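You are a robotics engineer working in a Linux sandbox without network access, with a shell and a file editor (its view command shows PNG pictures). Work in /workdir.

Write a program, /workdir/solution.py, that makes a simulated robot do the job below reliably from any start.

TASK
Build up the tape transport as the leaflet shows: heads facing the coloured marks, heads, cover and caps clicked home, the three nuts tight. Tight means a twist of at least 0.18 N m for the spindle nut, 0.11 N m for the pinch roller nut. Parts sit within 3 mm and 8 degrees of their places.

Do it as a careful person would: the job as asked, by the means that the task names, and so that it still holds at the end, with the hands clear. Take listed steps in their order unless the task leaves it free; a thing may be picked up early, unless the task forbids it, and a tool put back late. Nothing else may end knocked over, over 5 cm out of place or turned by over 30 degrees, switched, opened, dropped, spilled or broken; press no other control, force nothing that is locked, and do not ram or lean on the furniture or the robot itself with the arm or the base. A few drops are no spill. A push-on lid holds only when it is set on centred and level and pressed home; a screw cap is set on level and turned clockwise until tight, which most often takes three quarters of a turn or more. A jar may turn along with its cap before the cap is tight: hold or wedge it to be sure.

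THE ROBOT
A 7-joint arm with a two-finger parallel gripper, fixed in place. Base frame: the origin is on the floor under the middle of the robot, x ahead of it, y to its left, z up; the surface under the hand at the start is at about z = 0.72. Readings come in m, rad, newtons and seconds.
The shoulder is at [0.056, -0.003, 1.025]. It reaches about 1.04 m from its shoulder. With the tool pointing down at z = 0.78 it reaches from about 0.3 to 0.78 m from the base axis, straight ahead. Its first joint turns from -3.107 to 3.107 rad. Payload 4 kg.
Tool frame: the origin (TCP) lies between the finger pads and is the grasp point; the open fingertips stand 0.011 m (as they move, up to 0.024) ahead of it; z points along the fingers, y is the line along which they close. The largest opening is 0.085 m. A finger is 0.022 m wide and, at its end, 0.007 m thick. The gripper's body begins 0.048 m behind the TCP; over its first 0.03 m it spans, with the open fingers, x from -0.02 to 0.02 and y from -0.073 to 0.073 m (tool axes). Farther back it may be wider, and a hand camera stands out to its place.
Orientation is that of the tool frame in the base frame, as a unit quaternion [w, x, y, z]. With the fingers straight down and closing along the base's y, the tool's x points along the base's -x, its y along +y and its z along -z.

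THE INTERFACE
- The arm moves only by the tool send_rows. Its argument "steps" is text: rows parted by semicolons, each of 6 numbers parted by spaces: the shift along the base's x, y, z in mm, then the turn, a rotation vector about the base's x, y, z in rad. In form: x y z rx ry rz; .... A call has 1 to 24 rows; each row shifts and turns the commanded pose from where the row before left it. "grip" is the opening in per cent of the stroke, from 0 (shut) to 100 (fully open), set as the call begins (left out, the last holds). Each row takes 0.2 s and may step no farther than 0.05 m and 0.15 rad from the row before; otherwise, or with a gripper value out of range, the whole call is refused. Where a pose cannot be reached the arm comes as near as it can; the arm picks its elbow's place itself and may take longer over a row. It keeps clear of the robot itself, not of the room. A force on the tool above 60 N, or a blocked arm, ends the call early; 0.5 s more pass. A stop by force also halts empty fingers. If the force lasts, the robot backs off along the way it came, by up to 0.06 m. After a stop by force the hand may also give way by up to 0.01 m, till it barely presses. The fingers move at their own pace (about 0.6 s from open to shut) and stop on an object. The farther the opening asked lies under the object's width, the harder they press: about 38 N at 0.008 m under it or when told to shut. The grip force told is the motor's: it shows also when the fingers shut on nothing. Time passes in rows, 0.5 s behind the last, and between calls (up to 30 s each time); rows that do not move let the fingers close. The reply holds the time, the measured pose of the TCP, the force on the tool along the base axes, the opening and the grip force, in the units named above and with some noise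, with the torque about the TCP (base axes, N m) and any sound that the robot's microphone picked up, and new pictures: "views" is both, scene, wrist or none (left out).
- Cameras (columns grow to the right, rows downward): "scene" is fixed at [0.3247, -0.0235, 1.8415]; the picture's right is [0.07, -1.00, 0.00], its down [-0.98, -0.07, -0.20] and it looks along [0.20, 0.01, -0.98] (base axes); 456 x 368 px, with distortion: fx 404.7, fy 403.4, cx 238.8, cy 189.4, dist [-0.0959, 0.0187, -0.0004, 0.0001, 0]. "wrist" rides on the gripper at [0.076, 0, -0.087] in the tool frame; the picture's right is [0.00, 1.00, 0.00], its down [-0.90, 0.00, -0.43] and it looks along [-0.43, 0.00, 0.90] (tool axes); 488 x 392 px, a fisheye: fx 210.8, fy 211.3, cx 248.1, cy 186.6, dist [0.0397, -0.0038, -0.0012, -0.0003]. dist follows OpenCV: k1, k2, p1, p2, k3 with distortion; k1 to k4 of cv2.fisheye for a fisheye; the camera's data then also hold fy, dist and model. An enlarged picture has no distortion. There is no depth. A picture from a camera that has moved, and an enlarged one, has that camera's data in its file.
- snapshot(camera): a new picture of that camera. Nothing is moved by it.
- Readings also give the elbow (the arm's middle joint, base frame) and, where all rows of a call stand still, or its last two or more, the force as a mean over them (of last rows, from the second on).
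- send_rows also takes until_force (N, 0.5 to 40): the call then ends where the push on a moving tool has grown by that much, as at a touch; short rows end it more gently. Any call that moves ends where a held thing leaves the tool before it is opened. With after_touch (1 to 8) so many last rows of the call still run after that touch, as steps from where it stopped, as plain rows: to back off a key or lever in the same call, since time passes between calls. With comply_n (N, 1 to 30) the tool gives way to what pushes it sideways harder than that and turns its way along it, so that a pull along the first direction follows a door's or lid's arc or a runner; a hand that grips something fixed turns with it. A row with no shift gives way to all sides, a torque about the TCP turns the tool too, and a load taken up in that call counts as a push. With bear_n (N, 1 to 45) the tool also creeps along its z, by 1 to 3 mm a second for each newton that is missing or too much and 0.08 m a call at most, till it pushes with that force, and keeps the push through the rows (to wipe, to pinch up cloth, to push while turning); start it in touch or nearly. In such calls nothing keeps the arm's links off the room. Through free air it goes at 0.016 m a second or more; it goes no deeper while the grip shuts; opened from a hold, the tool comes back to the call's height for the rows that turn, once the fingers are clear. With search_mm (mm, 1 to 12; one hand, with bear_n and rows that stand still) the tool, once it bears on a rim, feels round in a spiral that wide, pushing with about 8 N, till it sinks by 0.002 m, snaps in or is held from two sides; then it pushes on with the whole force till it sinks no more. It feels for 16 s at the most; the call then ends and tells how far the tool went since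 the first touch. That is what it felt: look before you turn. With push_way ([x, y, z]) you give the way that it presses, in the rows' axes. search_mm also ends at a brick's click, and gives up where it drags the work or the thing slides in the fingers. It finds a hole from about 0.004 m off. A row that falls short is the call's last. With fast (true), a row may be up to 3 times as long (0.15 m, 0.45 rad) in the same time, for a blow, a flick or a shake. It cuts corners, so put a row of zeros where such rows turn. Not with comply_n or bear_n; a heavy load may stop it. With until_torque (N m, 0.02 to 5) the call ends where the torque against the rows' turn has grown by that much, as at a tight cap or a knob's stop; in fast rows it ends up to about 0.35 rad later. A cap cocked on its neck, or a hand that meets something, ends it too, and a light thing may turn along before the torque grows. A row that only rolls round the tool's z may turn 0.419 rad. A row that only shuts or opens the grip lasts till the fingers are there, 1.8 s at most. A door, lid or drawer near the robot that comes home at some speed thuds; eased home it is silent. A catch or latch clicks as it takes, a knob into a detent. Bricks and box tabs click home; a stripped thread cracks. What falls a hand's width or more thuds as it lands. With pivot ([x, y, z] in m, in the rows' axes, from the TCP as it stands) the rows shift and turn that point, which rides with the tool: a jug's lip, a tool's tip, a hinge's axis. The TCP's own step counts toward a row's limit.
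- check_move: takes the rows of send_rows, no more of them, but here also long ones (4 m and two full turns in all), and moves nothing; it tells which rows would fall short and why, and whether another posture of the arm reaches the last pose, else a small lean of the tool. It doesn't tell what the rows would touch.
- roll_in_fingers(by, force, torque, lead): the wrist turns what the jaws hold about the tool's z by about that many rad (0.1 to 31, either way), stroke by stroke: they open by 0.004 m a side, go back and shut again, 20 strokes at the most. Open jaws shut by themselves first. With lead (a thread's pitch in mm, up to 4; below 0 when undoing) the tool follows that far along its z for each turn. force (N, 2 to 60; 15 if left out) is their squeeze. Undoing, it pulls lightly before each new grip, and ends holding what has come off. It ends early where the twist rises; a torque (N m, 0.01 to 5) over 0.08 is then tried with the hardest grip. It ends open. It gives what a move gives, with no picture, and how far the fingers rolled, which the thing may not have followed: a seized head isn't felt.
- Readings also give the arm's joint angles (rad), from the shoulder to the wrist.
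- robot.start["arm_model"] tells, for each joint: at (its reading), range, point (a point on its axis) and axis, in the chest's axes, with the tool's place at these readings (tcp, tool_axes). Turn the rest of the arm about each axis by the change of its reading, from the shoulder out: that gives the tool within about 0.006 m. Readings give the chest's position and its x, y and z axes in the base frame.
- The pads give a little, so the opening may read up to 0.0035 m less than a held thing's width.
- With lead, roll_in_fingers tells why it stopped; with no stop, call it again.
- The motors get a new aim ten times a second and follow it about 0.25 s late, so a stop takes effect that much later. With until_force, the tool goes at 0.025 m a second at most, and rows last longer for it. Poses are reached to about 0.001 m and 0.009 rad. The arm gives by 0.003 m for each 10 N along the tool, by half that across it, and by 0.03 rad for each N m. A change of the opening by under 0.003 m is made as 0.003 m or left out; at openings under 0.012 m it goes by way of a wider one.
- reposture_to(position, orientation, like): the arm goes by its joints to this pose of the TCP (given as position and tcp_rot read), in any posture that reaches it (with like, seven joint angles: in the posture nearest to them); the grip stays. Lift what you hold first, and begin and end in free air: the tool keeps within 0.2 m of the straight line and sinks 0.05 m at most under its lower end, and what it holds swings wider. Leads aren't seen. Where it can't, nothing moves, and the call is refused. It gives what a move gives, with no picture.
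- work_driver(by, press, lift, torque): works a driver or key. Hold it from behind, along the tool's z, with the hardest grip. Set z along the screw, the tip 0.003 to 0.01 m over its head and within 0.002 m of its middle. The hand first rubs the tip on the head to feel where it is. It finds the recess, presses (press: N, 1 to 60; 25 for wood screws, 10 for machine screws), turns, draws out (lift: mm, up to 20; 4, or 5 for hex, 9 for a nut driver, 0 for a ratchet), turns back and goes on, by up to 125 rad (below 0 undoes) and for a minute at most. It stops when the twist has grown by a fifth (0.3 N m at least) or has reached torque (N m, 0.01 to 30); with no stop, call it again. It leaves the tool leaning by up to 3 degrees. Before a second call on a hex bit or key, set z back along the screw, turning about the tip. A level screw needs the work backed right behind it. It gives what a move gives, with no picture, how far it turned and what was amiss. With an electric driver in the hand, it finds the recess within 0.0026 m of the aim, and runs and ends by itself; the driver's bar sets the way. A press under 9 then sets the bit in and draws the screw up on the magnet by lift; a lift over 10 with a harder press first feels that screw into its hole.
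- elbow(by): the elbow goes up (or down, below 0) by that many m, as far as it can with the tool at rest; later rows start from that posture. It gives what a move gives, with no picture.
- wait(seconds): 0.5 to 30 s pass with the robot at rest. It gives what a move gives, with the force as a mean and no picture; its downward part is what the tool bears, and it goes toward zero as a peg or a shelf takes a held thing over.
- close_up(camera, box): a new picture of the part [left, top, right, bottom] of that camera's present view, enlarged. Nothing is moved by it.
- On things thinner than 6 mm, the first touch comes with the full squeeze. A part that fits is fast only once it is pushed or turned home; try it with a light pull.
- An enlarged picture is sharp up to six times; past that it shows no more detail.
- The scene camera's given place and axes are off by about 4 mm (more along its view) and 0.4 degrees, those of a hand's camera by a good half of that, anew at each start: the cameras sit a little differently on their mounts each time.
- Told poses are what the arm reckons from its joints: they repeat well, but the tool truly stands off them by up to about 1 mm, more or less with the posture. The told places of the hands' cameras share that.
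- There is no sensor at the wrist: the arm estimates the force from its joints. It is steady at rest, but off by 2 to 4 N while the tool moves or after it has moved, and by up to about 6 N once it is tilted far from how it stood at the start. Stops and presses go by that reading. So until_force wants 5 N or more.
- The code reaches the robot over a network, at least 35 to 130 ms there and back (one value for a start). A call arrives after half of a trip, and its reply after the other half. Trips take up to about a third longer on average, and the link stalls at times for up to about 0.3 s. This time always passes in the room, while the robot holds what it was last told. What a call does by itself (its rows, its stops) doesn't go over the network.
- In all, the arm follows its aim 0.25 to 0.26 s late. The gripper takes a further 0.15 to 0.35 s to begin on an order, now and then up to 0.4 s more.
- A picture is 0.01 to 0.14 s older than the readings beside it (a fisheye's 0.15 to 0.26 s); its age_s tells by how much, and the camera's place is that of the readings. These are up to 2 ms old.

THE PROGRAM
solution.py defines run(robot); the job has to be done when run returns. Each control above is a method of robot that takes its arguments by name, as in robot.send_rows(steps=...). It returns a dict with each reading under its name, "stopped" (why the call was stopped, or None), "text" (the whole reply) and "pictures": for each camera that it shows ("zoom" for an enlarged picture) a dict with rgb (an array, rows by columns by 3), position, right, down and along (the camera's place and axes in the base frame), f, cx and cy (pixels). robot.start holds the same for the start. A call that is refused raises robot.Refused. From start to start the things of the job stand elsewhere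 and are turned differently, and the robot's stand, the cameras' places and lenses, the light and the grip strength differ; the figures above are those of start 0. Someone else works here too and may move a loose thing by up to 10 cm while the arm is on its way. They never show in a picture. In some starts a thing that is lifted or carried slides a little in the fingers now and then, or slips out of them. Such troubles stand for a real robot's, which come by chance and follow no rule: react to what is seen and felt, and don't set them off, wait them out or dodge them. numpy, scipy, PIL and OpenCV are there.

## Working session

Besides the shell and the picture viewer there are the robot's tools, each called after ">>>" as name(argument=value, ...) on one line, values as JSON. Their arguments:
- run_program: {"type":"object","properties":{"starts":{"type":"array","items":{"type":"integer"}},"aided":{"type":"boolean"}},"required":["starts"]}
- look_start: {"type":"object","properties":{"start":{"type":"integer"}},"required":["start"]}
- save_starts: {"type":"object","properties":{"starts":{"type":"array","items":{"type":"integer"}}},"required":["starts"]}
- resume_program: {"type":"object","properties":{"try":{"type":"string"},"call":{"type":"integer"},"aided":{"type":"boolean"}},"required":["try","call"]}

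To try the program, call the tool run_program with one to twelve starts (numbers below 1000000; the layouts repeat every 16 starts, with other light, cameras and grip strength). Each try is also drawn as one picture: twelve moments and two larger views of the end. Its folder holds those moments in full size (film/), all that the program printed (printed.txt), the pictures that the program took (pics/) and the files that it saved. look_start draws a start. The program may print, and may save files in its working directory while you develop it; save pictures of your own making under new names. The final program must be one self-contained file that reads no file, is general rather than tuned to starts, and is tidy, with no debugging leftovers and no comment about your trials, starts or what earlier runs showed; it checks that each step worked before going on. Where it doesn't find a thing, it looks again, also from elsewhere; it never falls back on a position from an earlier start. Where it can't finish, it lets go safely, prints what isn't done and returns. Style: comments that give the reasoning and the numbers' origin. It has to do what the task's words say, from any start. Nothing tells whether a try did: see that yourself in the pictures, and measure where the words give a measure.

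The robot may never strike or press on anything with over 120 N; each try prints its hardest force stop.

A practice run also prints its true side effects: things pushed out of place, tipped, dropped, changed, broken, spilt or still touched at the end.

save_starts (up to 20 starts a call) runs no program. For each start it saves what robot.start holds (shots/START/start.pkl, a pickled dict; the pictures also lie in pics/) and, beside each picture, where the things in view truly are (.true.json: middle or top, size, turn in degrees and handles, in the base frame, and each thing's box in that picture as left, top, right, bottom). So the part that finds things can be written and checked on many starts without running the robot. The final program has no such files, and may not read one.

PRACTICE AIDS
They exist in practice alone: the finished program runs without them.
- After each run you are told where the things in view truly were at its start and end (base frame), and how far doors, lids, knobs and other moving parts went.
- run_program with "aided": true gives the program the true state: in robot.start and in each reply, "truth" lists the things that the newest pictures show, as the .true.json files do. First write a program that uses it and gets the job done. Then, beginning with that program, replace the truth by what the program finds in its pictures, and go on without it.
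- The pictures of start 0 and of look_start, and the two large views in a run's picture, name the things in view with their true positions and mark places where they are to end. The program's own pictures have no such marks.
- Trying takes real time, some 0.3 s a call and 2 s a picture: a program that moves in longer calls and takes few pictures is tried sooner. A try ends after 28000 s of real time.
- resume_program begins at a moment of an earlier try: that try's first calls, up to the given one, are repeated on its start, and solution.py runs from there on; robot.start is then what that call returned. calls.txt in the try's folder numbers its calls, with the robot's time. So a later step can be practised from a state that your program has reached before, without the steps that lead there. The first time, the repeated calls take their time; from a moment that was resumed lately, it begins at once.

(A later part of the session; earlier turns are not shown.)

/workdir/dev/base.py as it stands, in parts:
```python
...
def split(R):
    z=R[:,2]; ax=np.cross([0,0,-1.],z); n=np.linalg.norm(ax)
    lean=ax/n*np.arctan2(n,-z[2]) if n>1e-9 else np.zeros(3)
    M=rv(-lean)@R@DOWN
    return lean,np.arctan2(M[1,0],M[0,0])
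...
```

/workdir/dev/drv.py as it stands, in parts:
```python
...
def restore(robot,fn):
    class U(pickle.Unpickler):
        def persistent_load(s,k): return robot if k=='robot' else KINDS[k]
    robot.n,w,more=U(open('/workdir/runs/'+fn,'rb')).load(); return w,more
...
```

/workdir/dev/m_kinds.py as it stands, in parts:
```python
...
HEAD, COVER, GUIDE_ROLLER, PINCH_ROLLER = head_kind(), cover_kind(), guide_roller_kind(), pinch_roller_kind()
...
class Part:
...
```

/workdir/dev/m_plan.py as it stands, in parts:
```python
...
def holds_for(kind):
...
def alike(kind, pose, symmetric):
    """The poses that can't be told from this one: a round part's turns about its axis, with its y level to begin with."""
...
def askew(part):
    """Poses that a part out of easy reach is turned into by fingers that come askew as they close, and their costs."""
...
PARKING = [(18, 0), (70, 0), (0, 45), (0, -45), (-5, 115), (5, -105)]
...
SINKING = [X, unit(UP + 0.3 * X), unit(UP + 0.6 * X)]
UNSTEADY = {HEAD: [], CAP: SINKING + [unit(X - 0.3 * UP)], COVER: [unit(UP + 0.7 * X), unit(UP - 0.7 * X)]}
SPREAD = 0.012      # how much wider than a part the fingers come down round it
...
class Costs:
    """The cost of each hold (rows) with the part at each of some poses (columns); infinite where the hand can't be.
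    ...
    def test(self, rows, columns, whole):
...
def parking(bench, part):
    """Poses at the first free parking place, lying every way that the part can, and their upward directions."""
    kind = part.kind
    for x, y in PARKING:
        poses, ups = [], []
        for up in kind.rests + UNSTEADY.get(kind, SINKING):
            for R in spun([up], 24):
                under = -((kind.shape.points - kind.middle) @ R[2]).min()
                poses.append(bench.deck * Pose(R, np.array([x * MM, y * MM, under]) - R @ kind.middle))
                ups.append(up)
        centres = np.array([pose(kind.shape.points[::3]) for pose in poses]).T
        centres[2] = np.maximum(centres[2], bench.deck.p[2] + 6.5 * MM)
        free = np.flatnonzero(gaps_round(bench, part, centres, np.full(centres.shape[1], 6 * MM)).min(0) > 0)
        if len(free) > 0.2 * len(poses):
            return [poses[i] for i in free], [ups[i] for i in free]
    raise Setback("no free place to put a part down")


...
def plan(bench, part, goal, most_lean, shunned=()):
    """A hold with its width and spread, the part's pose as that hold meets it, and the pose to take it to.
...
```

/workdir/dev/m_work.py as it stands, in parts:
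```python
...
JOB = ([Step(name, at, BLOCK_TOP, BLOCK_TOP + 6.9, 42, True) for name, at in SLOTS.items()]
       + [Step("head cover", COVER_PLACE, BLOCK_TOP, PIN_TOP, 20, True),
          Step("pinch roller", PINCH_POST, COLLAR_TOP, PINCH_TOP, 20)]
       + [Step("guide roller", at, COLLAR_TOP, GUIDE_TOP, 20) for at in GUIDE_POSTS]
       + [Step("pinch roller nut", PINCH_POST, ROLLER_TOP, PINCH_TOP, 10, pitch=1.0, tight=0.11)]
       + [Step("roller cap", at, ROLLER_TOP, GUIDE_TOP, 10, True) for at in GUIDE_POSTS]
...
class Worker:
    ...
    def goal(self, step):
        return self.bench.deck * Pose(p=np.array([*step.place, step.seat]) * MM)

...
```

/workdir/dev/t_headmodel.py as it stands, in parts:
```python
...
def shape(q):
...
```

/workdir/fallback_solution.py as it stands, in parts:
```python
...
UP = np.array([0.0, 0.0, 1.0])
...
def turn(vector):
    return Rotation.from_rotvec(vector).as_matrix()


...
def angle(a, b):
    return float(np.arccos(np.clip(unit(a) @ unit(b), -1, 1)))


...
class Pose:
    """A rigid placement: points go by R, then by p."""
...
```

>>> run_program(starts=[100,101,102,103,104,105,106,107,112,113,114,115])

```text
start 100: the program ran to its end; ended at 1413 s after 547 calls; force stops 0; side effects: none; picture: runs/025_start100/film.png
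truly, at the start (base frame, m): reel table middle [0.766, 0.466, 0.74], turned 150.0 degrees; guide roller middle [0.603, -0.02, 0.74], turned -90.0 degrees; reel table middle [0.706, 0.564, 0.74], turned -92.0 degrees; guide roller middle [0.749, -0.153, 0.74], turned -72.0 degrees; pinch roller middle [0.616, -0.202, 0.736], turned -151.0 degrees; erase head middle [0.731, 0.064, 0.741], turned -53.0 degrees; record head middle [0.524, -0.178, 0.741], turned -74.0 degrees; play head middle [0.71, 0.164, 0.741], turned 82.0 degrees; head cover middle [0.643, 0.434, 0.746], turned 40.0 degrees; spindle nut middle [0.551, 0.432, 0.738], turned 119.0 degrees; roller cap middle [0.422, -0.07, 0.726], turned 85.0 degrees; spindle nut middle [0.482, 0.542, 0.738], turned 83.0 degrees; roller cap middle [0.484, -0.015, 0.738], turned 89.0 degrees; pinch roller nut middle [0.557, -0.084, 0.738], turned -172.0 degrees; red synthesiser plug middle [0.491, -0.256, 0.727], turned -90.0 degrees; red synthesiser plug middle [0.491, -0.214, 0.727], turned -90.0 degrees
truly, at the end (base frame, m): reel table middle [0.625, 0.271, 0.784], turned 98.0 degrees; guide roller middle [0.537, 0.064, 0.784], turned -72.0 degrees; reel table middle [0.625, 0.107, 0.784], turned -149.0 degrees; guide roller middle [0.523, 0.314, 0.784], turned -29.0 degrees; pinch roller middle [0.499, 0.119, 0.784], turned -137.0 degrees; head cover middle [0.517, 0.212, 0.795], turned -90.0 degrees; spindle nut middle [0.625, 0.272, 0.798], turned 88.0 degrees; roller cap middle [0.537, 0.064, 0.798], turned 112.0 degrees; spindle nut middle [0.625, 0.108, 0.798], turned 58.0 degrees; roller cap middle [0.523, 0.314, 0.798], turned 152.0 degrees; pinch roller nut middle [0.499, 0.12, 0.799], turned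 -150.0 degrees; tape transport middle [0.573, 0.19, 0.767], turned -90.0 degrees; brown work board middle [0.613, 0.19, 0.731], turned -90.0 degrees; tape transport leaflet middle [0.886, 0.19, 0.853], turned -90.0 degrees
what the fingers shut on hasn't the width of the spindle nut; trying again
The tape transport is built up.

start 101: the program ran to its end; ended at 566 s after 264 calls; force stops 0; side effects: none; picture: runs/025_start101/film.png
truly, at the start (base frame, m): reel table middle [0.512, 0.474, 0.739], turned 103.0 degrees; guide roller middle [0.577, -0.281, 0.74], turned -145.0 degrees; reel table middle [0.694, 0.349, 0.74], turned -92.0 degrees; guide roller middle [0.653, -0.183, 0.74], turned -90.0 degrees; pinch roller middle [0.792, -0.281, 0.74], turned -19.0 degrees; erase head middle [0.789, -0.002, 0.741], turned 72.0 degrees; record head middle [0.811, -0.2, 0.741], turned -117.0 degrees; play head middle [0.784, -0.094, 0.741], turned -61.0 degrees; head cover middle [0.786, 0.427, 0.746], turned -79.0 degrees; spindle nut middle [0.469, 0.33, 0.727], turned -67.0 degrees; roller cap middle [0.435, -0.231, 0.726], turned -84.0 degrees; spindle nut middle [0.527, 0.397, 0.738], turned 17.0 degrees; roller cap middle [0.519, -0.103, 0.738], turned 147.0 degrees; pinch roller nut middle [0.49, -0.146, 0.727], turned 77.0 degrees; tape transport middle [0.623, 0.09, 0.767], turned -90.0 degrees; brown work board middle [0.663, 0.09, 0.731], turned -90.0 degrees
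truly, at the end (base frame, m): reel table middle [0.512, 0.474, 0.739], turned 103.0 degrees; guide roller middle [0.577, -0.281, 0.74], turned -145.0 degrees; reel table middle [0.694, 0.349, 0.74], turned -92.0 degrees; guide roller middle [0.653, -0.183, 0.74], turned -90.0 degrees; pinch roller middle [0.792, -0.281, 0.74], turned -19.0 degrees; erase head middle [0.567, 0.142, 0.788], turned -90.0 degrees; record head middle [0.567, 0.112, 0.788], turned -92.0 degrees; play head middle [0.743, 0.001, 0.744], turned -21.0 degrees; head cover middle [0.786, 0.427, 0.746], turned -79.0 degrees; spindle nut middle [0.469, 0.33, 0.727], turned -67.0 degrees; roller cap middle [0.435, -0.231, 0.726], turned -84.0 degrees; spindle nut middle [0.527, 0.397, 0.738], turned 17.0 degrees; roller cap middle [0.519, -0.103, 0.738], turned 147.0 degrees; pinch roller nut middle [0.49, -0.146, 0.727], turned 77.0 degrees; tape transport middle [0.623, 0.09, 0.767], turned -90.0 degrees; brown work board middle [0.663, 0.09, 0.731], turned -90.0 degrees
the play head isn't where it was; trying again
the hand didn't arrive (stopped in row 11: the held thing left the tool; the commanded pose is now the measured one); trying again
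no way to get hold of the play head; trying again
no way to get hold of the play head; trying again
no way to get hold of the play head; trying again
no way to get hold of the play head; trying again
no way to get hold of the play head; trying again
no way to get hold of the play head; trying again
no way to get hold of the play head; trying again
no way to get hold of the play head; trying again
no way to get hold of the play head; trying again
no way to get hold of the play head; trying again
no way to get hold of the play head; trying again
no way to get hold of the play head; trying again
Stopped, as the play head couldn't be fitted. Not done: play head, head cover, pinch roller, guide roller, guide roller, pinch roller nut, roller cap, roller cap, reel table, reel table, spindle nut, spindle nut.

start 102: the program ran to its end; ended at 1600 s after 637 calls; force stops 0; side effects: none; picture: runs/025_start102/film.png
truly, at the start (base frame, m): reel table middle [0.613, 0.268, 0.74], turned -90.0 degrees; guide roller middle [0.632, -0.249, 0.74], turned 170.0 degrees; reel table middle [0.616, 0.436, 0.735], turned 112.0 degrees; guide roller middle [0.72, -0.327, 0.74], turned 0.0 degrees; pinch roller middle [0.653, -0.332, 0.74], turned -116.0 degrees; erase head middle [0.763, -0.192, 0.741], turned -135.0 degrees; record head middle [0.75, -0.259, 0.741], turned -90.0 degrees; play head middle [0.618, -0.182, 0.741], turned 46.0 degrees; head cover middle [0.689, 0.279, 0.746], turned -81.0 degrees; spindle nut middle [0.414, 0.237, 0.727], turned 108.0 degrees; roller cap middle [0.485, -0.173, 0.738], turned 32.0 degrees; spindle nut middle [0.578, 0.36, 0.738], turned 102.0 degrees; roller cap middle [0.376, -0.251, 0.726], turned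 87.0 degrees; pinch roller nut middle [0.521, -0.276, 0.738], turned 170.0 degrees; tape transport middle [0.573, 0.04, 0.767], turned -90.0 degrees; brown work board middle [0.613, 0.04, 0.731], turned -90.0 degrees
truly, at the end (base frame, m): reel table middle [0.625, 0.122, 0.784], turned -103.0 degrees; guide roller middle [0.537, -0.086, 0.784], turned 179.0 degrees; reel table middle [0.625, -0.042, 0.784], turned 17.0 degrees; guide roller middle [0.523, 0.164, 0.784], turned 52.0 degrees; pinch roller middle [0.499, -0.029, 0.784], turned -2.0 degrees; head cover middle [0.517, 0.062, 0.795], turned -90.0 degrees; spindle nut middle [0.625, -0.042, 0.798], turned 55.0 degrees; roller cap middle [0.523, 0.164, 0.798], turned 66.0 degrees; spindle nut middle [0.625, 0.122, 0.798], turned 69.0 degrees; roller cap middle [0.537, -0.086, 0.798], turned 121.0 degrees; pinch roller nut middle [0.499, -0.03, 0.799], turned -168.0 degrees; tape transport middle [0.573, 0.04, 0.767], turned -90.0 degrees; brown work board middle [0.613, 0.04, 0.731], turned -90.0 degrees; tape transport leaflet middle [0.886, 0.04, 0.853], turned -90.0 degrees; red synthesiser plug middle [0.491, -0.364, 0.727], turned -90.0 degrees
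the hand didn't arrive (stopped in row 5: the held thing left the tool; the commanded pose is now the measured one); trying again
the guide roller isn't where it was; trying again
The tape transport is built up.

start 103: the program ran to its end; ended at 1635 s after 635 calls; force stops 0; side effects: none; picture: runs/025_start103/film.png
truly, at the start (base frame, m): reel table middle [0.613, 0.268, 0.74], turned -90.0 degrees; guide roller middle [0.653, -0.256, 0.74], turned -57.0 degrees; reel table middle [0.601, 0.383, 0.74], turned -122.0 degrees; guide roller middle [0.71, -0.336, 0.74], turned 138.0 degrees; pinch roller middle [0.596, -0.206, 0.74], turned -101.0 degrees; erase head middle [0.758, -0.16, 0.741], turned -109.0 degrees; record head middle [0.766, -0.293, 0.741], turned -60.0 degrees; play head middle [0.745, 0.003, 0.741], turned -42.0 degrees; head cover middle [0.753, 0.324, 0.746], turned 95.0 degrees; spindle nut middle [0.455, 0.266, 0.738], turned 149.0 degrees; roller cap middle [0.512, -0.258, 0.738], turned 127.0 degrees; spindle nut middle [0.513, 0.396, 0.738], turned 150.0 degrees; roller cap middle [0.463, -0.233, 0.738], turned 47.0 degrees; pinch roller nut middle [0.348, -0.28, 0.727], turned 137.0 degrees; tape transport middle [0.573, 0.04, 0.767], turned -90.0 degrees; brown work board middle [0.613, 0.04, 0.731], turned -90.0 degrees
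truly, at the end (base frame, m): reel table middle [0.626, 0.122, 0.784], turned -102.0 degrees; guide roller middle [0.537, -0.086, 0.784], turned -55.0 degrees; reel table middle [0.625, -0.042, 0.784], turned 124.0 degrees; guide roller middle [0.523, 0.164, 0.784], turned -159.0 degrees; pinch roller middle [0.499, -0.03, 0.784], turned -46.0 degrees; head cover middle [0.517, 0.062, 0.795], turned -90.0 degrees; spindle nut middle [0.625, -0.042, 0.798], turned 70.0 degrees; roller cap middle [0.537, -0.086, 0.798], turned 144.0 degrees; spindle nut middle [0.625, 0.122, 0.798], turned 106.0 degrees; roller cap middle [0.523, 0.164, 0.798], turned 91.0 degrees; pinch roller nut middle [0.499, -0.03, 0.799], turned -177.0 degrees; tape transport middle [0.573, 0.04, 0.767], turned -90.0 degrees; brown work board middle [0.613, 0.04, 0.731], turned -90.0 degrees; tape transport leaflet middle [0.886, 0.04, 0.853], turned -90.0 degrees; red synthesiser plug middle [0.491, -0.364, 0.727], turned -90.0 degrees
the erase head isn't where it was; trying again
the hand didn't arrive (stopped in row 24: the held thing left the tool; the commanded pose is now the measured one); trying again
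the erase head slipped out of the fingers; trying again
The tape transport is built up.

start 104: the program ran to its end; ended at 1486 s after 527 calls; force stops 0; side effects: none; picture: runs/025_start104/film.png
truly, at the start (base frame, m): reel table middle [0.604, 0.425, 0.739], turned 58.0 degrees; guide roller middle [0.603, -0.17, 0.74], turned -90.0 degrees; reel table middle [0.456, 0.436, 0.735], turned -140.0 degrees; guide roller middle [0.596, -0.279, 0.74], turned 10.0 degrees; pinch roller middle [0.693, -0.337, 0.74], turned -127.0 degrees; erase head middle [0.643, -0.162, 0.741], turned -162.0 degrees; record head middle [0.748, -0.293, 0.741], turned -82.0 degrees; play head middle [0.714, -0.025, 0.741], turned -128.0 degrees; head cover middle [0.709, 0.379, 0.746], turned -78.0 degrees; spindle nut middle [0.401, 0.248, 0.727], turned 14.0 degrees; roller cap middle [0.396, -0.168, 0.726], turned -160.0 degrees; spindle nut middle [0.586, 0.25, 0.738], turned 175.0 degrees; roller cap middle [0.528, -0.281, 0.738], turned -34.0 degrees; pinch roller nut middle [0.444, -0.26, 0.732], turned -160.0 degrees; tape transport middle [0.573, 0.04, 0.767], turned -90.0 degrees; brown work board middle [0.613, 0.04, 0.731], turned -90.0 degrees
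truly, at the end (base frame, m): reel table middle [0.626, 0.122, 0.784], turned 13.0 degrees; guide roller middle [0.538, -0.086, 0.784], turned -63.0 degrees; reel table middle [0.626, -0.042, 0.784], turned 122.0 degrees; guide roller middle [0.524, 0.164, 0.784], turned 53.0 degrees; pinch roller middle [0.499, -0.031, 0.784], turned -14.0 degrees; head cover middle [0.517, 0.062, 0.795], turned -90.0 degrees; spindle nut middle [0.625, -0.042, 0.798], turned -35.0 degrees; roller cap middle [0.537, -0.086, 0.798], turned 174.0 degrees; spindle nut middle [0.625, 0.122, 0.798], turned 134.0 degrees; roller cap middle [0.523, 0.164, 0.798], turned 11.0 degrees; pinch roller nut middle [0.499, -0.03, 0.799], turned 144.0 degrees; tape transport middle [0.573, 0.04, 0.767], turned -90.0 degrees; brown work board middle [0.613, 0.04, 0.731], turned -90.0 degrees; tape transport leaflet middle [0.886, 0.04, 0.853], turned -90.0 degrees; red synthesiser plug middle [0.491, -0.364, 0.727], turned -90.0 degrees
the erase head slipped out of the fingers; trying again
The tape transport is built up.

start 105: the program ran to its end; ended at 1390 s after 519 calls; force stops 0; side effects: none; picture: runs/025_start105/film.png
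truly, at the start (base frame, m): reel table middle [0.613, 0.368, 0.74], turned -90.0 degrees; guide roller middle [0.599, -0.202, 0.74], turned 15.0 degrees; reel table middle [0.58, 0.515, 0.74], turned 116.0 degrees; guide roller middle [0.733, -0.143, 0.74], turned 164.0 degrees; pinch roller middle [0.759, -0.202, 0.74], turned -14.0 degrees; erase head middle [0.758, -0.054, 0.741], turned -107.0 degrees; record head middle [0.715, -0.227, 0.741], turned -102.0 degrees; play head middle [0.734, -0.003, 0.741], turned -50.0 degrees; head cover middle [0.708, 0.472, 0.746], turned 55.0 degrees; spindle nut middle [0.462, 0.388, 0.738], turned -112.0 degrees; roller cap middle [0.481, -0.063, 0.738], turned 142.0 degrees; spindle nut middle [0.486, 0.46, 0.738], turned 32.0 degrees; roller cap middle [0.491, -0.128, 0.738], turned 22.0 degrees; pinch roller nut middle [0.548, -0.14, 0.738], turned 102.0 degrees; tape transport middle [0.573, 0.14, 0.767], turned -90.0 degrees
truly, at the end (base frame, m): reel table middle [0.624, 0.058, 0.784], turned -116.0 degrees; guide roller middle [0.537, 0.014, 0.784], turned 34.0 degrees; reel table middle [0.625, 0.222, 0.784], turned 99.0 degrees; guide roller middle [0.523, 0.264, 0.784], turned -149.0 degrees; pinch roller middle [0.499, 0.07, 0.784], turned 39.0 degrees; head cover middle [0.517, 0.162, 0.795], turned -90.0 degrees; spindle nut middle [0.625, 0.058, 0.798], turned 175.0 degrees; roller cap middle [0.537, 0.014, 0.798], turned -169.0 degrees; spindle nut middle [0.625, 0.222, 0.798], turned -10.0 degrees; roller cap middle [0.523, 0.264, 0.798], turned 74.0 degrees; pinch roller nut middle [0.499, 0.07, 0.799], turned 117.0 degrees; tape transport middle [0.573, 0.14, 0.767], turned -90.0 degrees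; brown work board middle [0.613, 0.14, 0.731], turned -90.0 degrees; tape transport leaflet middle [0.886, 0.14, 0.853], turned -90.0 degrees; red synthesiser plug middle [0.491, -0.264, 0.727], turned -90.0 degrees
the pinch roller nut isn't where it was; trying again
The tape transport is built up.

start 106: the program ran to its end; ended at 1544 s after 575 calls; force stops 0; side effects: none; picture: runs/025_start106/film.png
truly, at the start (base frame, m): reel table middle [0.613, 0.468, 0.74], turned -90.0 degrees; guide roller middle [0.667, -0.153, 0.732], turned -146.0 degrees; reel table middle [0.606, 0.631, 0.736], turned -39.0 degrees; guide roller middle [0.796, -0.11, 0.732], turned -93.0 degrees; pinch roller middle [0.552, -0.148, 0.738], turned -100.0 degrees; erase head middle [0.716, 0.218, 0.741], turned -12.0 degrees; record head middle [0.625, -0.096, 0.741], turned -147.0 degrees; play head middle [0.74, 0.057, 0.741], turned -47.0 degrees; head cover middle [0.718, 0.491, 0.746], turned -87.0 degrees; spindle nut middle [0.445, 0.461, 0.734], turned -78.0 degrees; roller cap middle [0.47, -0.034, 0.738], turned -75.0 degrees; spindle nut middle [0.49, 0.578, 0.738], turned -173.0 degrees; roller cap middle [0.44, -0.106, 0.726], turned -113.0 degrees; pinch roller nut middle [0.524, 0.004, 0.738], turned 55.0 degrees; tape transport middle [0.573, 0.24, 0.767], turned -90.0 degrees; brown work board middle [0.613, 0.24, 0.731], turned -90.0 degrees
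truly, at the end (base frame, m): reel table middle [0.626, 0.322, 0.784], turned -105.0 degrees; guide roller middle [0.523, 0.364, 0.784], turned -26.0 degrees; reel table middle [0.625, 0.158, 0.784], turned 16.0 degrees; guide roller middle [0.538, 0.114, 0.784], turned -164.0 degrees; pinch roller middle [0.5, 0.17, 0.784], turned 20.0 degrees; head cover middle [0.517, 0.262, 0.795], turned -90.0 degrees; spindle nut middle [0.625, 0.158, 0.798], turned 101.0 degrees; roller cap middle [0.523, 0.364, 0.798], turned -37.0 degrees; spindle nut middle [0.625, 0.322, 0.798], turned 145.0 degrees; roller cap middle [0.537, 0.114, 0.798], turned -84.0 degrees; pinch roller nut middle [0.499, 0.17, 0.799], turned 35.0 degrees; tape transport middle [0.573, 0.24, 0.767], turned -90.0 degrees; brown work board middle [0.613, 0.24, 0.731], turned -90.0 degrees; tape transport leaflet middle [0.886, 0.24, 0.853], turned -90.0 degrees
the pinch roller nut isn't where it was; trying again
the hand didn't arrive (stopped in row 6: the held thing left the tool; the commanded pose is now the measured one); trying again
The tape transport is built up.

start 107: the program ran to its end; ended at 1450 s after 522 calls; force stops 0; side effects: none; picture: runs/025_start107/film.png
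truly, at the start (base frame, m): reel table middle [0.613, 0.268, 0.74], turned -90.0 degrees; guide roller middle [0.497, -0.353, 0.736], turned 167.0 degrees; reel table middle [0.594, 0.436, 0.736], turned 175.0 degrees; guide roller middle [0.443, -0.332, 0.734], turned 133.0 degrees; pinch roller middle [0.591, -0.304, 0.74], turned 125.0 degrees; erase head middle [0.62, -0.185, 0.741], turned 72.0 degrees; record head middle [0.731, -0.307, 0.741], turned -70.0 degrees; play head middle [0.74, -0.175, 0.741], turned -20.0 degrees; head cover middle [0.717, 0.327, 0.746], turned 106.0 degrees; spindle nut middle [0.442, 0.279, 0.733], turned 11.0 degrees; roller cap middle [0.476, -0.177, 0.738], turned -118.0 degrees; spindle nut middle [0.554, 0.352, 0.738], turned 153.0 degrees; roller cap middle [0.424, -0.256, 0.726], turned 180.0 degrees; pinch roller nut middle [0.554, -0.18, 0.738], turned -1.0 degrees; red synthesiser plug middle [0.494, -0.366, 0.727], turned -89.0 degrees; red synthesiser plug middle [0.494, -0.407, 0.727], turned -89.0 degrees
truly, at the end (base frame, m): reel table middle [0.625, 0.122, 0.784], turned -131.0 degrees; guide roller middle [0.523, 0.164, 0.784], turned 111.0 degrees; reel table middle [0.625, -0.042, 0.784], turned 84.0 degrees; guide roller middle [0.537, -0.086, 0.784], turned -54.0 degrees; pinch roller middle [0.499, -0.03, 0.784], turned -171.0 degrees; head cover middle [0.517, 0.062, 0.795], turned -90.0 degrees; spindle nut middle [0.625, -0.042, 0.798], turned -35.0 degrees; roller cap middle [0.523, 0.164, 0.798], turned -81.0 degrees; spindle nut middle [0.625, 0.122, 0.798], turned 115.0 degrees; roller cap middle [0.537, -0.086, 0.798], turned -169.0 degrees; pinch roller nut middle [0.499, -0.03, 0.799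], turned 14.0 degrees; tape transport middle [0.573, 0.04, 0.767], turned -90.0 degrees; brown work board middle [0.613, 0.04, 0.731], turned -90.0 degrees; tape transport leaflet middle [0.886, 0.04, 0.853], turned -90.0 degrees; red synthesiser plug middle [0.494, -0.366, 0.727], turned -88.0 degrees
The tape transport is built up.

start 112: the program ran to its end; ended at 1494 s after 562 calls; force stops 0; side effects: none; picture: runs/025_start112/film.png
truly, at the start (base frame, m): reel table middle [0.648, 0.327, 0.74], turned 32.0 degrees; guide roller middle [0.678, -0.303, 0.74], turned -179.0 degrees; reel table middle [0.596, 0.435, 0.736], turned -166.0 degrees; guide roller middle [0.816, -0.245, 0.74], turned -68.0 degrees; pinch roller middle [0.646, -0.252, 0.74], turned -8.0 degrees; erase head middle [0.67, -0.162, 0.741], turned -79.0 degrees; record head middle [0.498, -0.351, 0.729], turned -98.0 degrees; play head middle [0.809, -0.046, 0.741], turned -101.0 degrees; head cover middle [0.742, 0.408, 0.745], turned -109.0 degrees; spindle nut middle [0.543, 0.248, 0.738], turned 127.0 degrees; roller cap middle [0.505, -0.151, 0.738], turned 51.0 degrees; spindle nut middle [0.422, 0.38, 0.727], turned -29.0 degrees; roller cap middle [0.43, -0.213, 0.726], turned 91.0 degrees; pinch roller nut middle [0.53, -0.311, 0.738], turned 88.0 degrees; tape transport middle [0.623, 0.04, 0.767], turned -90.0 degrees; brown work board middle [0.663, 0.04, 0.731], turned -90.0 degrees
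truly, at the end (base frame, m): reel table middle [0.676, 0.122, 0.784], turned 15.0 degrees; guide roller middle [0.587, -0.087, 0.784], turned -154.0 degrees; reel table middle [0.676, -0.042, 0.784], turned 114.0 degrees; guide roller middle [0.573, 0.163, 0.784], turned -42.0 degrees; pinch roller middle [0.549, -0.03, 0.784], turned 40.0 degrees; head cover middle [0.567, 0.062, 0.795], turned -90.0 degrees; spindle nut middle [0.675, -0.042, 0.798], turned 60.0 degrees; roller cap middle [0.587, -0.086, 0.798], turned 5.0 degrees; spindle nut middle [0.675, 0.122, 0.798], turned -77.0 degrees; roller cap middle [0.573, 0.164, 0.798], turned 133.0 degrees; pinch roller nut middle [0.549, -0.03, 0.799], turned 115.0 degrees; tape transport middle [0.623, 0.04, 0.767], turned -90.0 degrees; brown work board middle [0.663, 0.04, 0.731], turned -90.0 degrees; tape transport leaflet middle [0.936, 0.04, 0.853], turned -90.0 degrees
the hand didn't arrive (stopped in row 17: the held thing left the tool; the commanded pose is now the measured one); trying again
the reel table isn't where it was; trying again
The tape transport is built up.

start 113: the program ran to its end; ended at 1412 s after 540 calls; force stops 0; side effects: none; picture: runs/025_start113/film.png
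truly, at the start (base frame, m): reel table middle [0.734, 0.038, 0.74], turned 130.0 degrees; guide roller middle [0.603, -0.37, 0.74], turned -90.0 degrees; reel table middle [0.59, 0.108, 0.74], turned -48.0 degrees; guide roller middle [0.491, -0.55, 0.741], turned 60.0 degrees; pinch roller middle [0.765, -0.548, 0.736], turned 13.0 degrees; erase head middle [0.644, -0.359, 0.741], turned -166.0 degrees; record head middle [0.579, -0.548, 0.736], turned -90.0 degrees; play head middle [0.732, -0.364, 0.741], turned -155.0 degrees; head cover middle [0.73, 0.156, 0.746], turned -9.0 degrees; spindle nut middle [0.445, 0.08, 0.734], turned 74.0 degrees; roller cap middle [0.457, -0.367, 0.738], turned 7.0 degrees; spindle nut middle [0.482, 0.175, 0.738], turned -160.0 degrees; roller cap middle [0.529, -0.405, 0.738], turned -109.0 degrees; pinch roller nut middle [0.482, -0.493, 0.738], turned 106.0 degrees; tape transport middle [0.573, -0.16, 0.767], turned -90.0 degrees; brown work board middle [0.613, -0.16, 0.731], turned -90.0 degrees
truly, at the end (base frame, m): reel table middle [0.625, -0.242, 0.784], turned 107.0 degrees; guide roller middle [0.537, -0.286, 0.784], turned -76.0 degrees; reel table middle [0.625, -0.078, 0.784], turned -65.0 degrees; guide roller middle [0.523, -0.036, 0.784], turned 111.0 degrees; pinch roller middle [0.498, -0.23, 0.784], turned 20.0 degrees; head cover middle [0.517, -0.138, 0.795], turned -90.0 degrees; spindle nut middle [0.625, -0.242, 0.798], turned -26.0 degrees; roller cap middle [0.537, -0.286, 0.798], turned 18.0 degrees; spindle nut middle [0.625, -0.078, 0.798], turned 157.0 degrees; roller cap middle [0.523, -0.036, 0.798], turned -76.0 degrees; pinch roller nut middle [0.499, -0.23, 0.799], turned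 143.0 degrees; tape transport middle [0.573, -0.16, 0.767], turned -90.0 degrees; brown work board middle [0.613, -0.16, 0.731], turned -90.0 degrees; tape transport leaflet middle [0.886, -0.16, 0.853], turned -90.0 degrees
what the fingers shut on hasn't the width of the erase head; trying again
The tape transport is built up.

start 114: the program ran to its end; ended at 1363 s after 483 calls; force stops 0; side effects: none; picture: runs/025_start114/film.png
truly, at the start (base frame, m): reel table middle [0.76, 0.427, 0.74], turned 88.0 degrees; guide roller middle [0.619, -0.216, 0.74], turned -44.0 degrees; reel table middle [0.55, 0.481, 0.736], turned -52.0 degrees; guide roller middle [0.572, -0.3, 0.734], turned 171.0 degrees; pinch roller middle [0.754, -0.258, 0.74], turned 3.0 degrees; erase head middle [0.732, -0.007, 0.741], turned 101.0 degrees; record head middle [0.756, -0.206, 0.741], turned 172.0 degrees; play head middle [0.642, -0.135, 0.741], turned 2.0 degrees; head cover middle [0.698, 0.365, 0.746], turned -90.0 degrees; spindle nut middle [0.548, 0.363, 0.738], turned -5.0 degrees; roller cap middle [0.513, -0.21, 0.738], turned 62.0 degrees; spindle nut middle [0.491, 0.399, 0.738], turned -171.0 degrees; roller cap middle [0.315, -0.159, 0.726], turned -164.0 degrees; pinch roller nut middle [0.391, -0.112, 0.727], turned 144.0 degrees; tape transport middle [0.573, 0.09, 0.767], turned -90.0 degrees; brown work board middle [0.613, 0.09, 0.731], turned -90.0 degrees
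truly, at the end (base frame, m): reel table middle [0.625, 0.172, 0.784], turned 35.0 degrees; guide roller middle [0.523, 0.214, 0.784], turned -2.0 degrees; reel table middle [0.625, 0.008, 0.784], turned -112.0 degrees; guide roller middle [0.537, -0.036, 0.784], turned -108.0 degrees; pinch roller middle [0.499, 0.02, 0.784], turned 53.0 degrees; head cover middle [0.517, 0.112, 0.795], turned -90.0 degrees; spindle nut middle [0.625, 0.172, 0.798], turned -60.0 degrees; roller cap middle [0.523, 0.214, 0.798], turned 117.0 degrees; spindle nut middle [0.625, 0.008, 0.798], turned 133.0 degrees; roller cap middle [0.537, -0.036, 0.798], turned 179.0 degrees; pinch roller nut middle [0.499, 0.02, 0.799], turned 153.0 degrees; tape transport middle [0.573, 0.09, 0.767], turned -90.0 degrees; brown work board middle [0.613, 0.09, 0.731], turned -90.0 degrees; tape transport leaflet middle [0.886, 0.09, 0.853], turned -90.0 degrees; red synthesiser plug middle [0.491, -0.314, 0.727], turned -90.0 degrees
The tape transport is built up.

start 115: the program ran to its end; ended at 1345 s after 495 calls; force stops 0; side effects: none; picture: runs/025_start115/film.png
truly, at the start (base frame, m): reel table middle [0.779, 0.307, 0.738], turned 118.0 degrees; guide roller middle [0.743, -0.331, 0.74], turned 38.0 degrees; reel table middle [0.594, 0.332, 0.74], turned -31.0 degrees; guide roller middle [0.685, -0.332, 0.74], turned -114.0 degrees; pinch roller middle [0.591, -0.231, 0.74], turned 88.0 degrees; erase head middle [0.752, 0.084, 0.741], turned -46.0 degrees; record head middle [0.687, -0.286, 0.749], turned -90.0 degrees; play head middle [0.609, -0.163, 0.741], turned 104.0 degrees; head cover middle [0.68, 0.417, 0.744], turned -88.0 degrees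; spindle nut middle [0.345, 0.179, 0.727], turned 142.0 degrees; roller cap middle [0.495, -0.209, 0.738], turned 155.0 degrees; spindle nut middle [0.48, 0.373, 0.738], turned 127.0 degrees; roller cap middle [0.472, -0.292, 0.738], turned -50.0 degrees; pinch roller nut middle [0.438, -0.226, 0.727], turned -177.0 degrees; tape transport middle [0.573, 0.04, 0.767], turned -90.0 degrees; brown work board middle [0.613, 0.04, 0.731], turned -90.0 degrees
truly, at the end (base frame, m): reel table middle [0.625, -0.042, 0.784], turned -139.0 degrees; guide roller middle [0.523, 0.164, 0.784], turned 89.0 degrees; reel table middle [0.625, 0.122, 0.784], turned -70.0 degrees; guide roller middle [0.537, -0.086, 0.784], turned -39.0 degrees; pinch roller middle [0.499, -0.03, 0.784], turned 146.0 degrees; head cover middle [0.517, 0.062, 0.795], turned -90.0 degrees; spindle nut middle [0.625, -0.042, 0.798], turned 92.0 degrees; roller cap middle [0.537, -0.086, 0.798], turned 169.0 degrees; spindle nut middle [0.625, 0.122, 0.798], turned 84.0 degrees; roller cap middle [0.523, 0.164, 0.798], turned -1.0 degrees; pinch roller nut middle [0.499, -0.03, 0.799], turned 177.0 degrees; tape transport middle [0.573, 0.04, 0.767], turned -90.0 degrees; brown work board middle [0.613, 0.04, 0.731], turned -90.0 degrees; tape transport leaflet middle [0.886, 0.04, 0.853], turned -90.0 degrees; red synthesiser plug middle [0.491, -0.364, 0.727], turned -90.0 degrees
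The tape transport is built up.
```

```bash
cd /workdir; ls runs/025_start101 runs/025_start101/pics | tail -12; grep -n "" runs/025_start101/calls.txt | sed -n '150,215p' | cut -d: -f2- | awk '{printf "%s %s %s; ",$1,$2,$4}'; cat dev/t_drop.py
```

```text
286_zoom.json
286_zoom.png
288_zoom.json
288_zoom.png
290_zoom.json
290_zoom.png
294_zoom.json
294_zoom.png
296_zoom.json
296_zoom.png
298_zoom.json
298_zoom.png
150 319.7 close_up; 151 322.1 send_rows; 152 322.2 close_up; 153 324.0 send_rows; 154 324.1 close_up; 155 330.1 send_rows; 156 330.2 close_up; 157 332.2 send_rows; 158 332.3 close_up; 159 334.3 send_rows; 160 334.4 close_up; 161 339.9 send_rows; 162 339.9 close_up; 163 342.8 send_rows; 164 342.9 close_up; 165 344.7 send_rows; 166 344.8 close_up; 167 352.0 send_rows; 168 353.5 elbow; 169 353.5 close_up; 170 355.4 send_rows; 171 356.6 send_rows; 172 358.0 send_rows; 173 360.6 send_rows; 174 361.8 send_rows; 175 364.2 send_rows; 176 364.3 close_up; 177 366.3 send_rows; 178 366.4 close_up; 179 368.4 send_rows; 180 368.5 close_up; 181 379.6 send_rows; 182 379.6 close_up; 183 383.3 send_rows; 184 383.4 close_up; 185 386.9 send_rows; 186 386.9 close_up; 187 395.6 send_rows; 188 397.0 send_rows; 189 397.1 close_up; 190 399.4 send_rows; 191 399.4 close_up; 192 401.9 send_rows; 193 402.0 close_up; 194 411.0 send_rows; 195 412.2 send_rows; 196 412.3 close_up; 197 414.7 send_rows; 198 414.8 close_up; 199 417.1 send_rows; 200 417.1 close_up; 201 426.1 send_rows; 202 427.2 send_rows; 203 427.3 close_up; 204 429.6 send_rows; 205 429.6 close_up; 206 432.1 send_rows; 207 432.2 close_up; 208 441.0 send_rows; 209 442.4 send_rows; 210 442.5 close_up; 211 444.9 send_rows; 212 445.0 close_up; 213 447.5 send_rows; 214 447.5 close_up; 215 456.6 send_rows; """random resting places for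 dropped parts: how often is there no plan?"""
import sys,time,glob
from drv import *
class R: n=0
rng=np.random.default_rng(int(sys.argv[1])); T=float(sys.argv[2]); t0=time.time(); res=collections.defaultdict(list); bad=[]
runs=sorted(glob.glob('/workdir/runs/023_*'))
while time.time()-t0<T:
    run=runs[rng.integers(len(runs))]; cks=sorted(glob.glob(run+'/ck_*'),key=lambda f:int(f.split('_')[-1][:-4])); k=rng.integers(14)
    w,_=restore(R(),cks[k].split('runs/')[1]); b=w.bench; step=JOB[k]; K=LOOKS[step.name][0]; b.cords=np.zeros((0,3))
    mine=[p for p in b.parts if p.name==step.name and not p.fitted][:1]; b.parts=[p for p in b.parts if p not in mine]
    ups=K.rests+([] if K in (HEAD,COVER) else [UP,UP,X]) 
    for _ in range(200):
        up=ups[rng.integers(len(ups))]; Rm=turn(UP*rng.uniform(0,6.28))@swing(up,UP)
        if K is REEL_TABLE and up is X: continue
        xy=rng.uniform([-150,-220],[150,220])*MM; P=(K.shape.points-K.middle)@Rm.T+[*xy,0]; lv=ground(P[:,0],P[:,1])
        if np.ptp(lv)>0: continue
        pose=b.deck*Pose(Rm,np.r_[xy,lv[0]-P[:,2].min()]-Rm@K.middle); Q=np.vstack([pose(K.shape.points),pose(lattice(*[np.linspace(-.6,.6,7)]*3)*np.ptp(K.shape.points,axis=0)*.6+K.middle)]); Q[:,2]=np.maximum(Q[:,2],lv[0]+b.deck.p[2]+.005)
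        g=b.clearance(np.c_[Q,0*Q[:,0]],Pose(),b.obstacles())
        if g>0.0003 and (g<.0045 or rng.random()<.15): break
    else: continue
    part=Part(step.name,pose); b.parts.append(part)
    try: way=plan(b,part,w.goal(step),np.radians(step.most_lean)); c=way.cost
    except Setback: c=np.inf
    res[step.name.split()[-1] if 'head' in step.name else step.name].append((g<.0045,c))
    if c==np.inf: bad.append((cks[k].split('runs/')[1],k,pose)); print(step.name[:9],(xy*1000).round().astype(int),up.astype(int),round(g*1000,1),end='; ')
print()
for n,r in res.items():
    r=np.array(r); print(n,*[f"{'near' if z else 'free'} n{(r[:,0]==z).sum()} inf {np.isinf(r[r[:,0]==z,1]).sum()} far {((r[r[:,0]==z,1]>30)&np.isfinite(r[r[:,0]==z,1])).sum()}" for z in (1,0)])
pickle.dump(bad,open(f'/tmp/bad{sys.argv[1]}.pkl','wb'))
```

View /workdir/runs/025_start101/film.png

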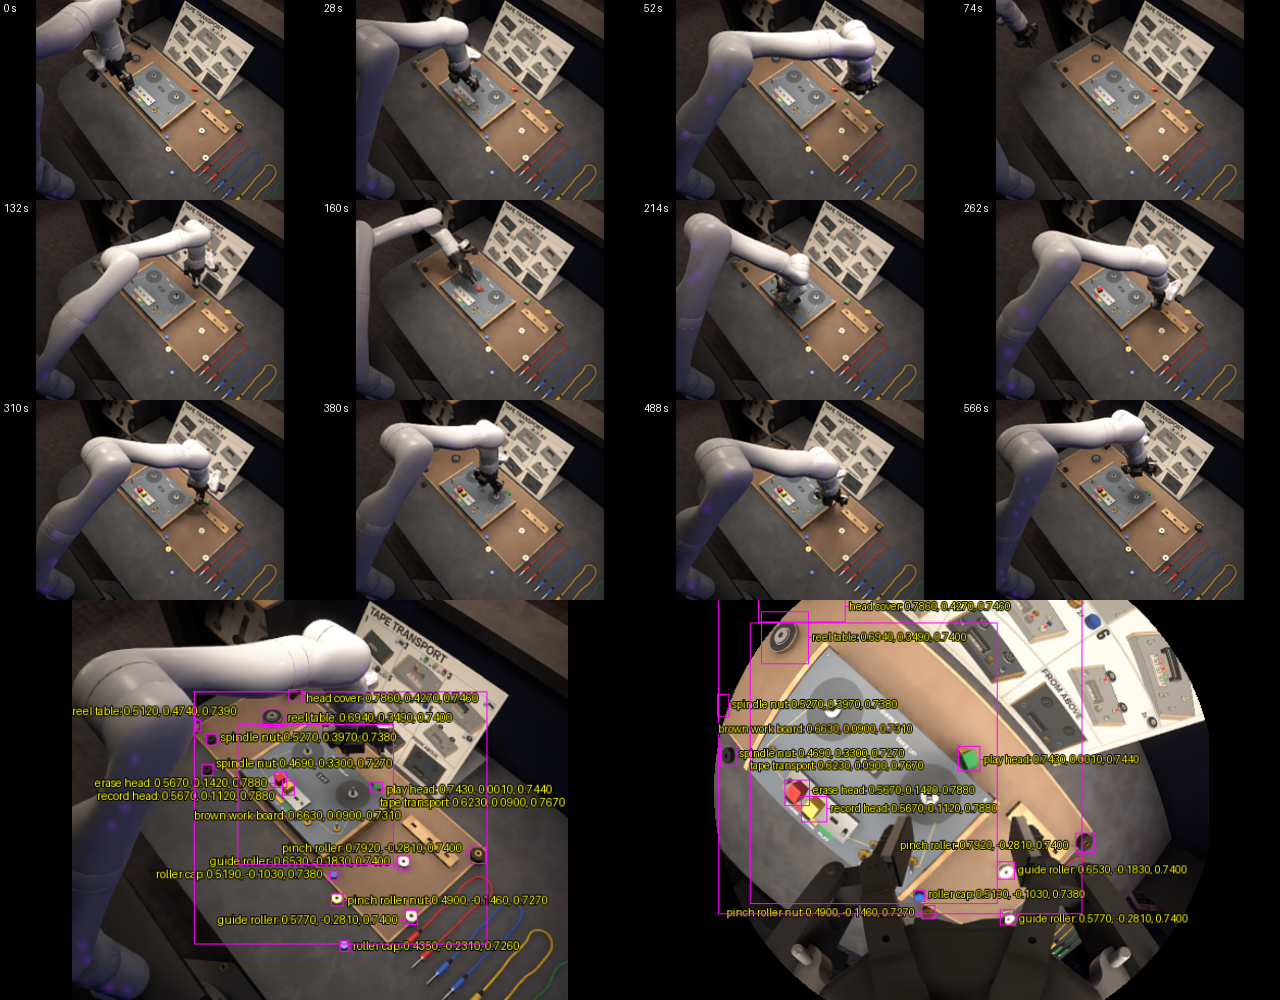

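```bash
cd /workdir; mkdir -p v; python - <<'E'
import cv2,numpy as np,glob
f=sorted(glob.glob('runs/025_start101/pics/*_zoom.png'))[-3:]
cv2.imwrite('v/a.png',np.hstack([cv2.resize(cv2.imread(x),(400,400)) for x in f]))
E
cat dev/mess.py | head -70; cat dev/tap.py
```

```text
"""dev: leaves each part in an awkward pose before the real step runs"""
import drv,m_work
from drv import *
def put(w,name,ups,at):
    for up in ups:
        part=w.finder.locate(name); K=part.kind; H=holds_for(K); b=w.bench; poses=[]
        for R in spun([unit(np.array(up,float))],24):
            under=-((K.shape.points-K.middle)@R[2]).min(); poses.append(b.deck*Pose(R,np.array([at[0]*MM,at[1]*MM,under+ground(at[0]*MM,at[1]*MM)])-R@K.middle))
        P=alike(K,part.pose,K.symmetric); taking=Costs(b,part,H,P,SPREAD).whole; leaving=Costs(b,part,H,poses,LET_GO).whole
        c,i,(j,k)=cheapest(H.cost,taking,leaving); w.robot.say('MESS',name,up,round(c,1))
        if np.isinf(c):
            way=plan(b,part,b.deck*Pose(p=[.018,0,.2]),0.3) if 0 else None; return
        try: w.take(part,Plan(H.pose(i),H.width[i],SPREAD,P[j],poses[k],False,c)); w.park(poses[k])
        except Setback as e: w.robot.say('MESSFAIL',e); w.recover(); return
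    w.robot.say('MESSED')
A={0:([(0,1,0),(0,0,-1)],(18,0)),1:([(0,1,0),(0,0,1)],(70,0)),2:([(0,0,1),(1,0,0)],(-5,115)),3:([(0,0,1),(-1,0,.55)],(15,0)),4:([(1,0,0)],(0,-45)),5:([(1,0,0)],(-135,60)),7:([(1,0,0)],(18,0)),
   8:([(1,0,0),(0,0,-1)],(18,0)),9:([(1,0,0)],(-140,0)),10:([(0,0,1),(1,0,-.45)],(10,0)),12:([(1,0,0)],(10,0))}
def run(robot):
    do=Worker.do
    def do2(w,step):
        k=[i for i,s in enumerate(JOB) if s is step][0]
        if k in A: put(w,step.name,*A[k])
        do(w,step)
    Worker.do=do2
    Worker.tighten=lambda *a:True
    drv.full(robot)
"""dev wrapper around the robot: logs calls to log.txt, keeps truth"""
import time,numpy as np
SKIP=('time','position','tcp_rot','contact_force','wrist_torque','gripper_width','grasp_force','joint angles','elbow','chest position','chest axes',"joints allow a turn about the tool's z of",'mean force','mean torque')
class Tap:
    def __init__(s,robot):
        s._r=robot; s.start=robot.start; s.Refused=robot.Refused; s.f=open('log.txt','w',buffering=1); s.n=0; s.t0=time.time(); s.truth=robot.start.get('truth'); s.last=time.time()
    def say(s,*a): print('#',*a,file=s.f)
    def __getattr__(s,name):
        def call(**k):
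            t=time.time(); o=getattr(s._r,name)(**k); s.n+=1
            if o.get('truth'): s.truth=o['truth']
            kk={a:(round(b,2) if isinstance(b,float) else b) for a,b in k.items() if a!='steps'}
            if 'steps' in k:
                R=np.array([[float(x) for x in r.split()] for r in k['steps'].split(';')]); kk['n']=len(R); kk['d']=R.sum(0).round(2).tolist()
            m=f"{s.n} [{t-s.t0:.0f}s cpu{t-s.last:.1f}] {name} {kk}"
            if 'position' in o: m+=f" -> {o['position']} F{o['contact_force']} w{o['gripper_width']} g{o['grasp_force']} j={np.round(o['joint angles'],1).tolist()} "+' | '.join(l for l in o['text'].split('\n') if l.split(':')[0] not in SKIP)
            print(m,file=s.f); s.last=time.time(); return o
        return call
```

View /workdir/v/a.png

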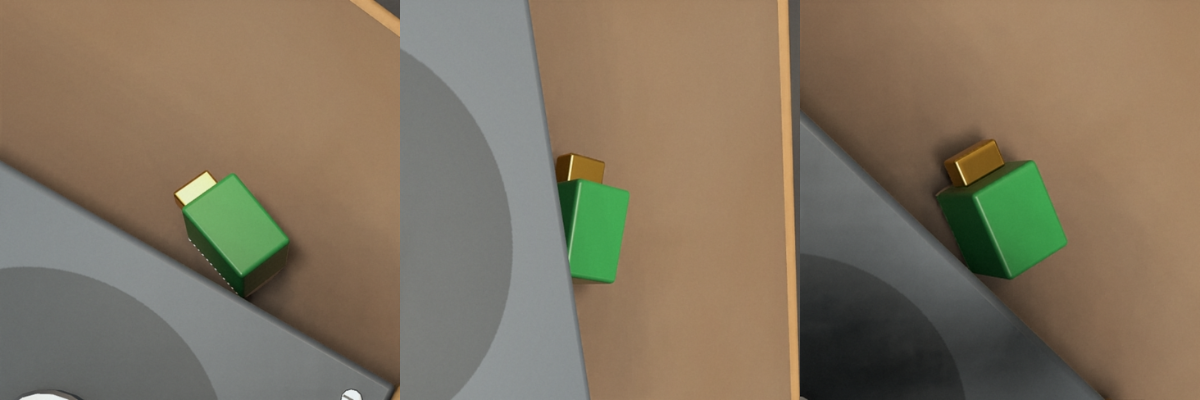

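```bash
cd /workdir/dev; cat > t_wall.py <<'E'
import glob,time
from drv import *
class R: n=0
cks=sorted(glob.glob('/workdir/runs/022_start5/ck_*'),key=lambda f:int(f.split('_')[-1][:-4]))
w,_=restore(R(),cks[2].split('runs/')[1]); b=w.bench; b.cords=np.zeros((0,3)); step=JOB[2]
b.parts=[p for p in b.parts if p.name!='play head']
for yaw in (21,-21,159,-159):
    z=turn(UP*np.radians(yaw))@Y; Rm=np.c_[UP,np.cross(z,UP),z]
    P=(HEAD.shape.points-HEAD.middle)@Rm.T
    pose=b.deck*Pose(Rm,np.array([.1052-P[:,0].min(),-.089,-.04-P[:,2].min()])-Rm@HEAD.middle)
    part=Part('play head',pose); b.parts.append(part); t=time.time()
    try: way=plan(b,part,w.goal(step),np.radians(42)); print(yaw,way.cost,way.width,way.spread,way.target.R[2].round(2),time.time()-t)
    except Setback as e: print(yaw,e)
    b.parts.remove(part)
E
python t_wall.py
python - <<'E'
def sub(p,a,b):
    s=open(p).read(); assert s.count(a)==1,(p,a); open(p,'w').write(s.replace(a,b))
sub('m_plan.py','''    kind = part.kind
    for x, y in PARKING:
        poses, ups = [], []
        for up in kind.rests + UNSTEADY.get(kind, SINKING):
''','''    kind, lying = part.kind, part.pose.R[2]
    ways = kind.rests + UNSTEADY.get(kind, SINKING)
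    if kind not in (HEAD, COVER):
        lying = np.array([np.hypot(*lying[:2]), 0, abs(lying[2]) if kind.symmetric else lying[2]])
    # Hemmed in, it may allow only a grip that can't turn it over, so it can also be put down just as it lies.
    ways = ways + [lying] * all(angle(up, lying) > 0.15 for up in ways)
    for x, y in PARKING:
        poses, ups = [], []
        for up in ways:
''')
E
python t_wall.py
```

```text
21 no way to get hold of the play head
-21 no way to get hold of the play head
159 no way to get hold of the play head
-159 no way to get hold of the play head
21 no way to get hold of the play head
-21 no way to get hold of the play head
159 no way to get hold of the play head
-159 no way to get hold of the play head/workdir/dev/m_plan.py:209: RuntimeWarning: invalid value encountered in arccos
  onward = 2 + min(further, cheapest(holds.cost, (retaking, column), fitting)[0]) + 12 * np.arccos(np.abs(up).max())
```

```bash
cd /workdir/dev; sed -i 's/12 \* np.arccos(np.abs(up).max())/12 * np.arccos(min(1, np.abs(up).max()))/' m_plan.py; python t_wall.py; cat >> t_wall.py <<'E'
    if len(sys.argv)>1:
        b.parts.append(part); H=holds_for(HEAD)
        for (poses,extra),sp in ((alike(HEAD,pose,False),0.),SPREAD),(askew(part),2*SPREAD):
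            T=Costs(b,part,H,poses,sp,extra=extra); n0=np.isfinite(T.base).sum(); n1=np.isfinite(T.cost).sum(); T.test(*np.nonzero(np.isfinite(T.cost)),True); print('   ',n0,n1,np.isfinite(T.cost).sum())
        b.parts.remove(part)
E
python t_wall.py 1
```

```text
21 54.323388739966056 0.029 0.024 [ 1. -0.  0.] 1.231675148010254
-21 55.336162205075276 0.029 0.024 [ 1. -0.  0.] 0.7712810039520264
159 54.323608205120145 0.029 0.024 [ 1.  0. -0.] 0.7930011749267578
-159 55.336216553847954 0.029 0.024 [ 1.  0. -0.] 0.7755861282348633
21 54.323388739966056 0.029 0.024 [ 1. -0.  0.] 1.1443827152252197
    2084 6 0
    24709 505 175
-21 55.336162205075276 0.029 0.024 [ 1. -0.  0.] 0.7390084266662598
    2084 0 0
    24622 296 90
159 54.323608205120145 0.029 0.024 [ 1.  0. -0.] 0.7138378620147705
    2090 6 0
    24634 504 175
-159 55.336216553847954 0.029 0.024 [ 1.  0. -0.] 0.7514381408691406
    2084 0 0
    24747 296 90
```

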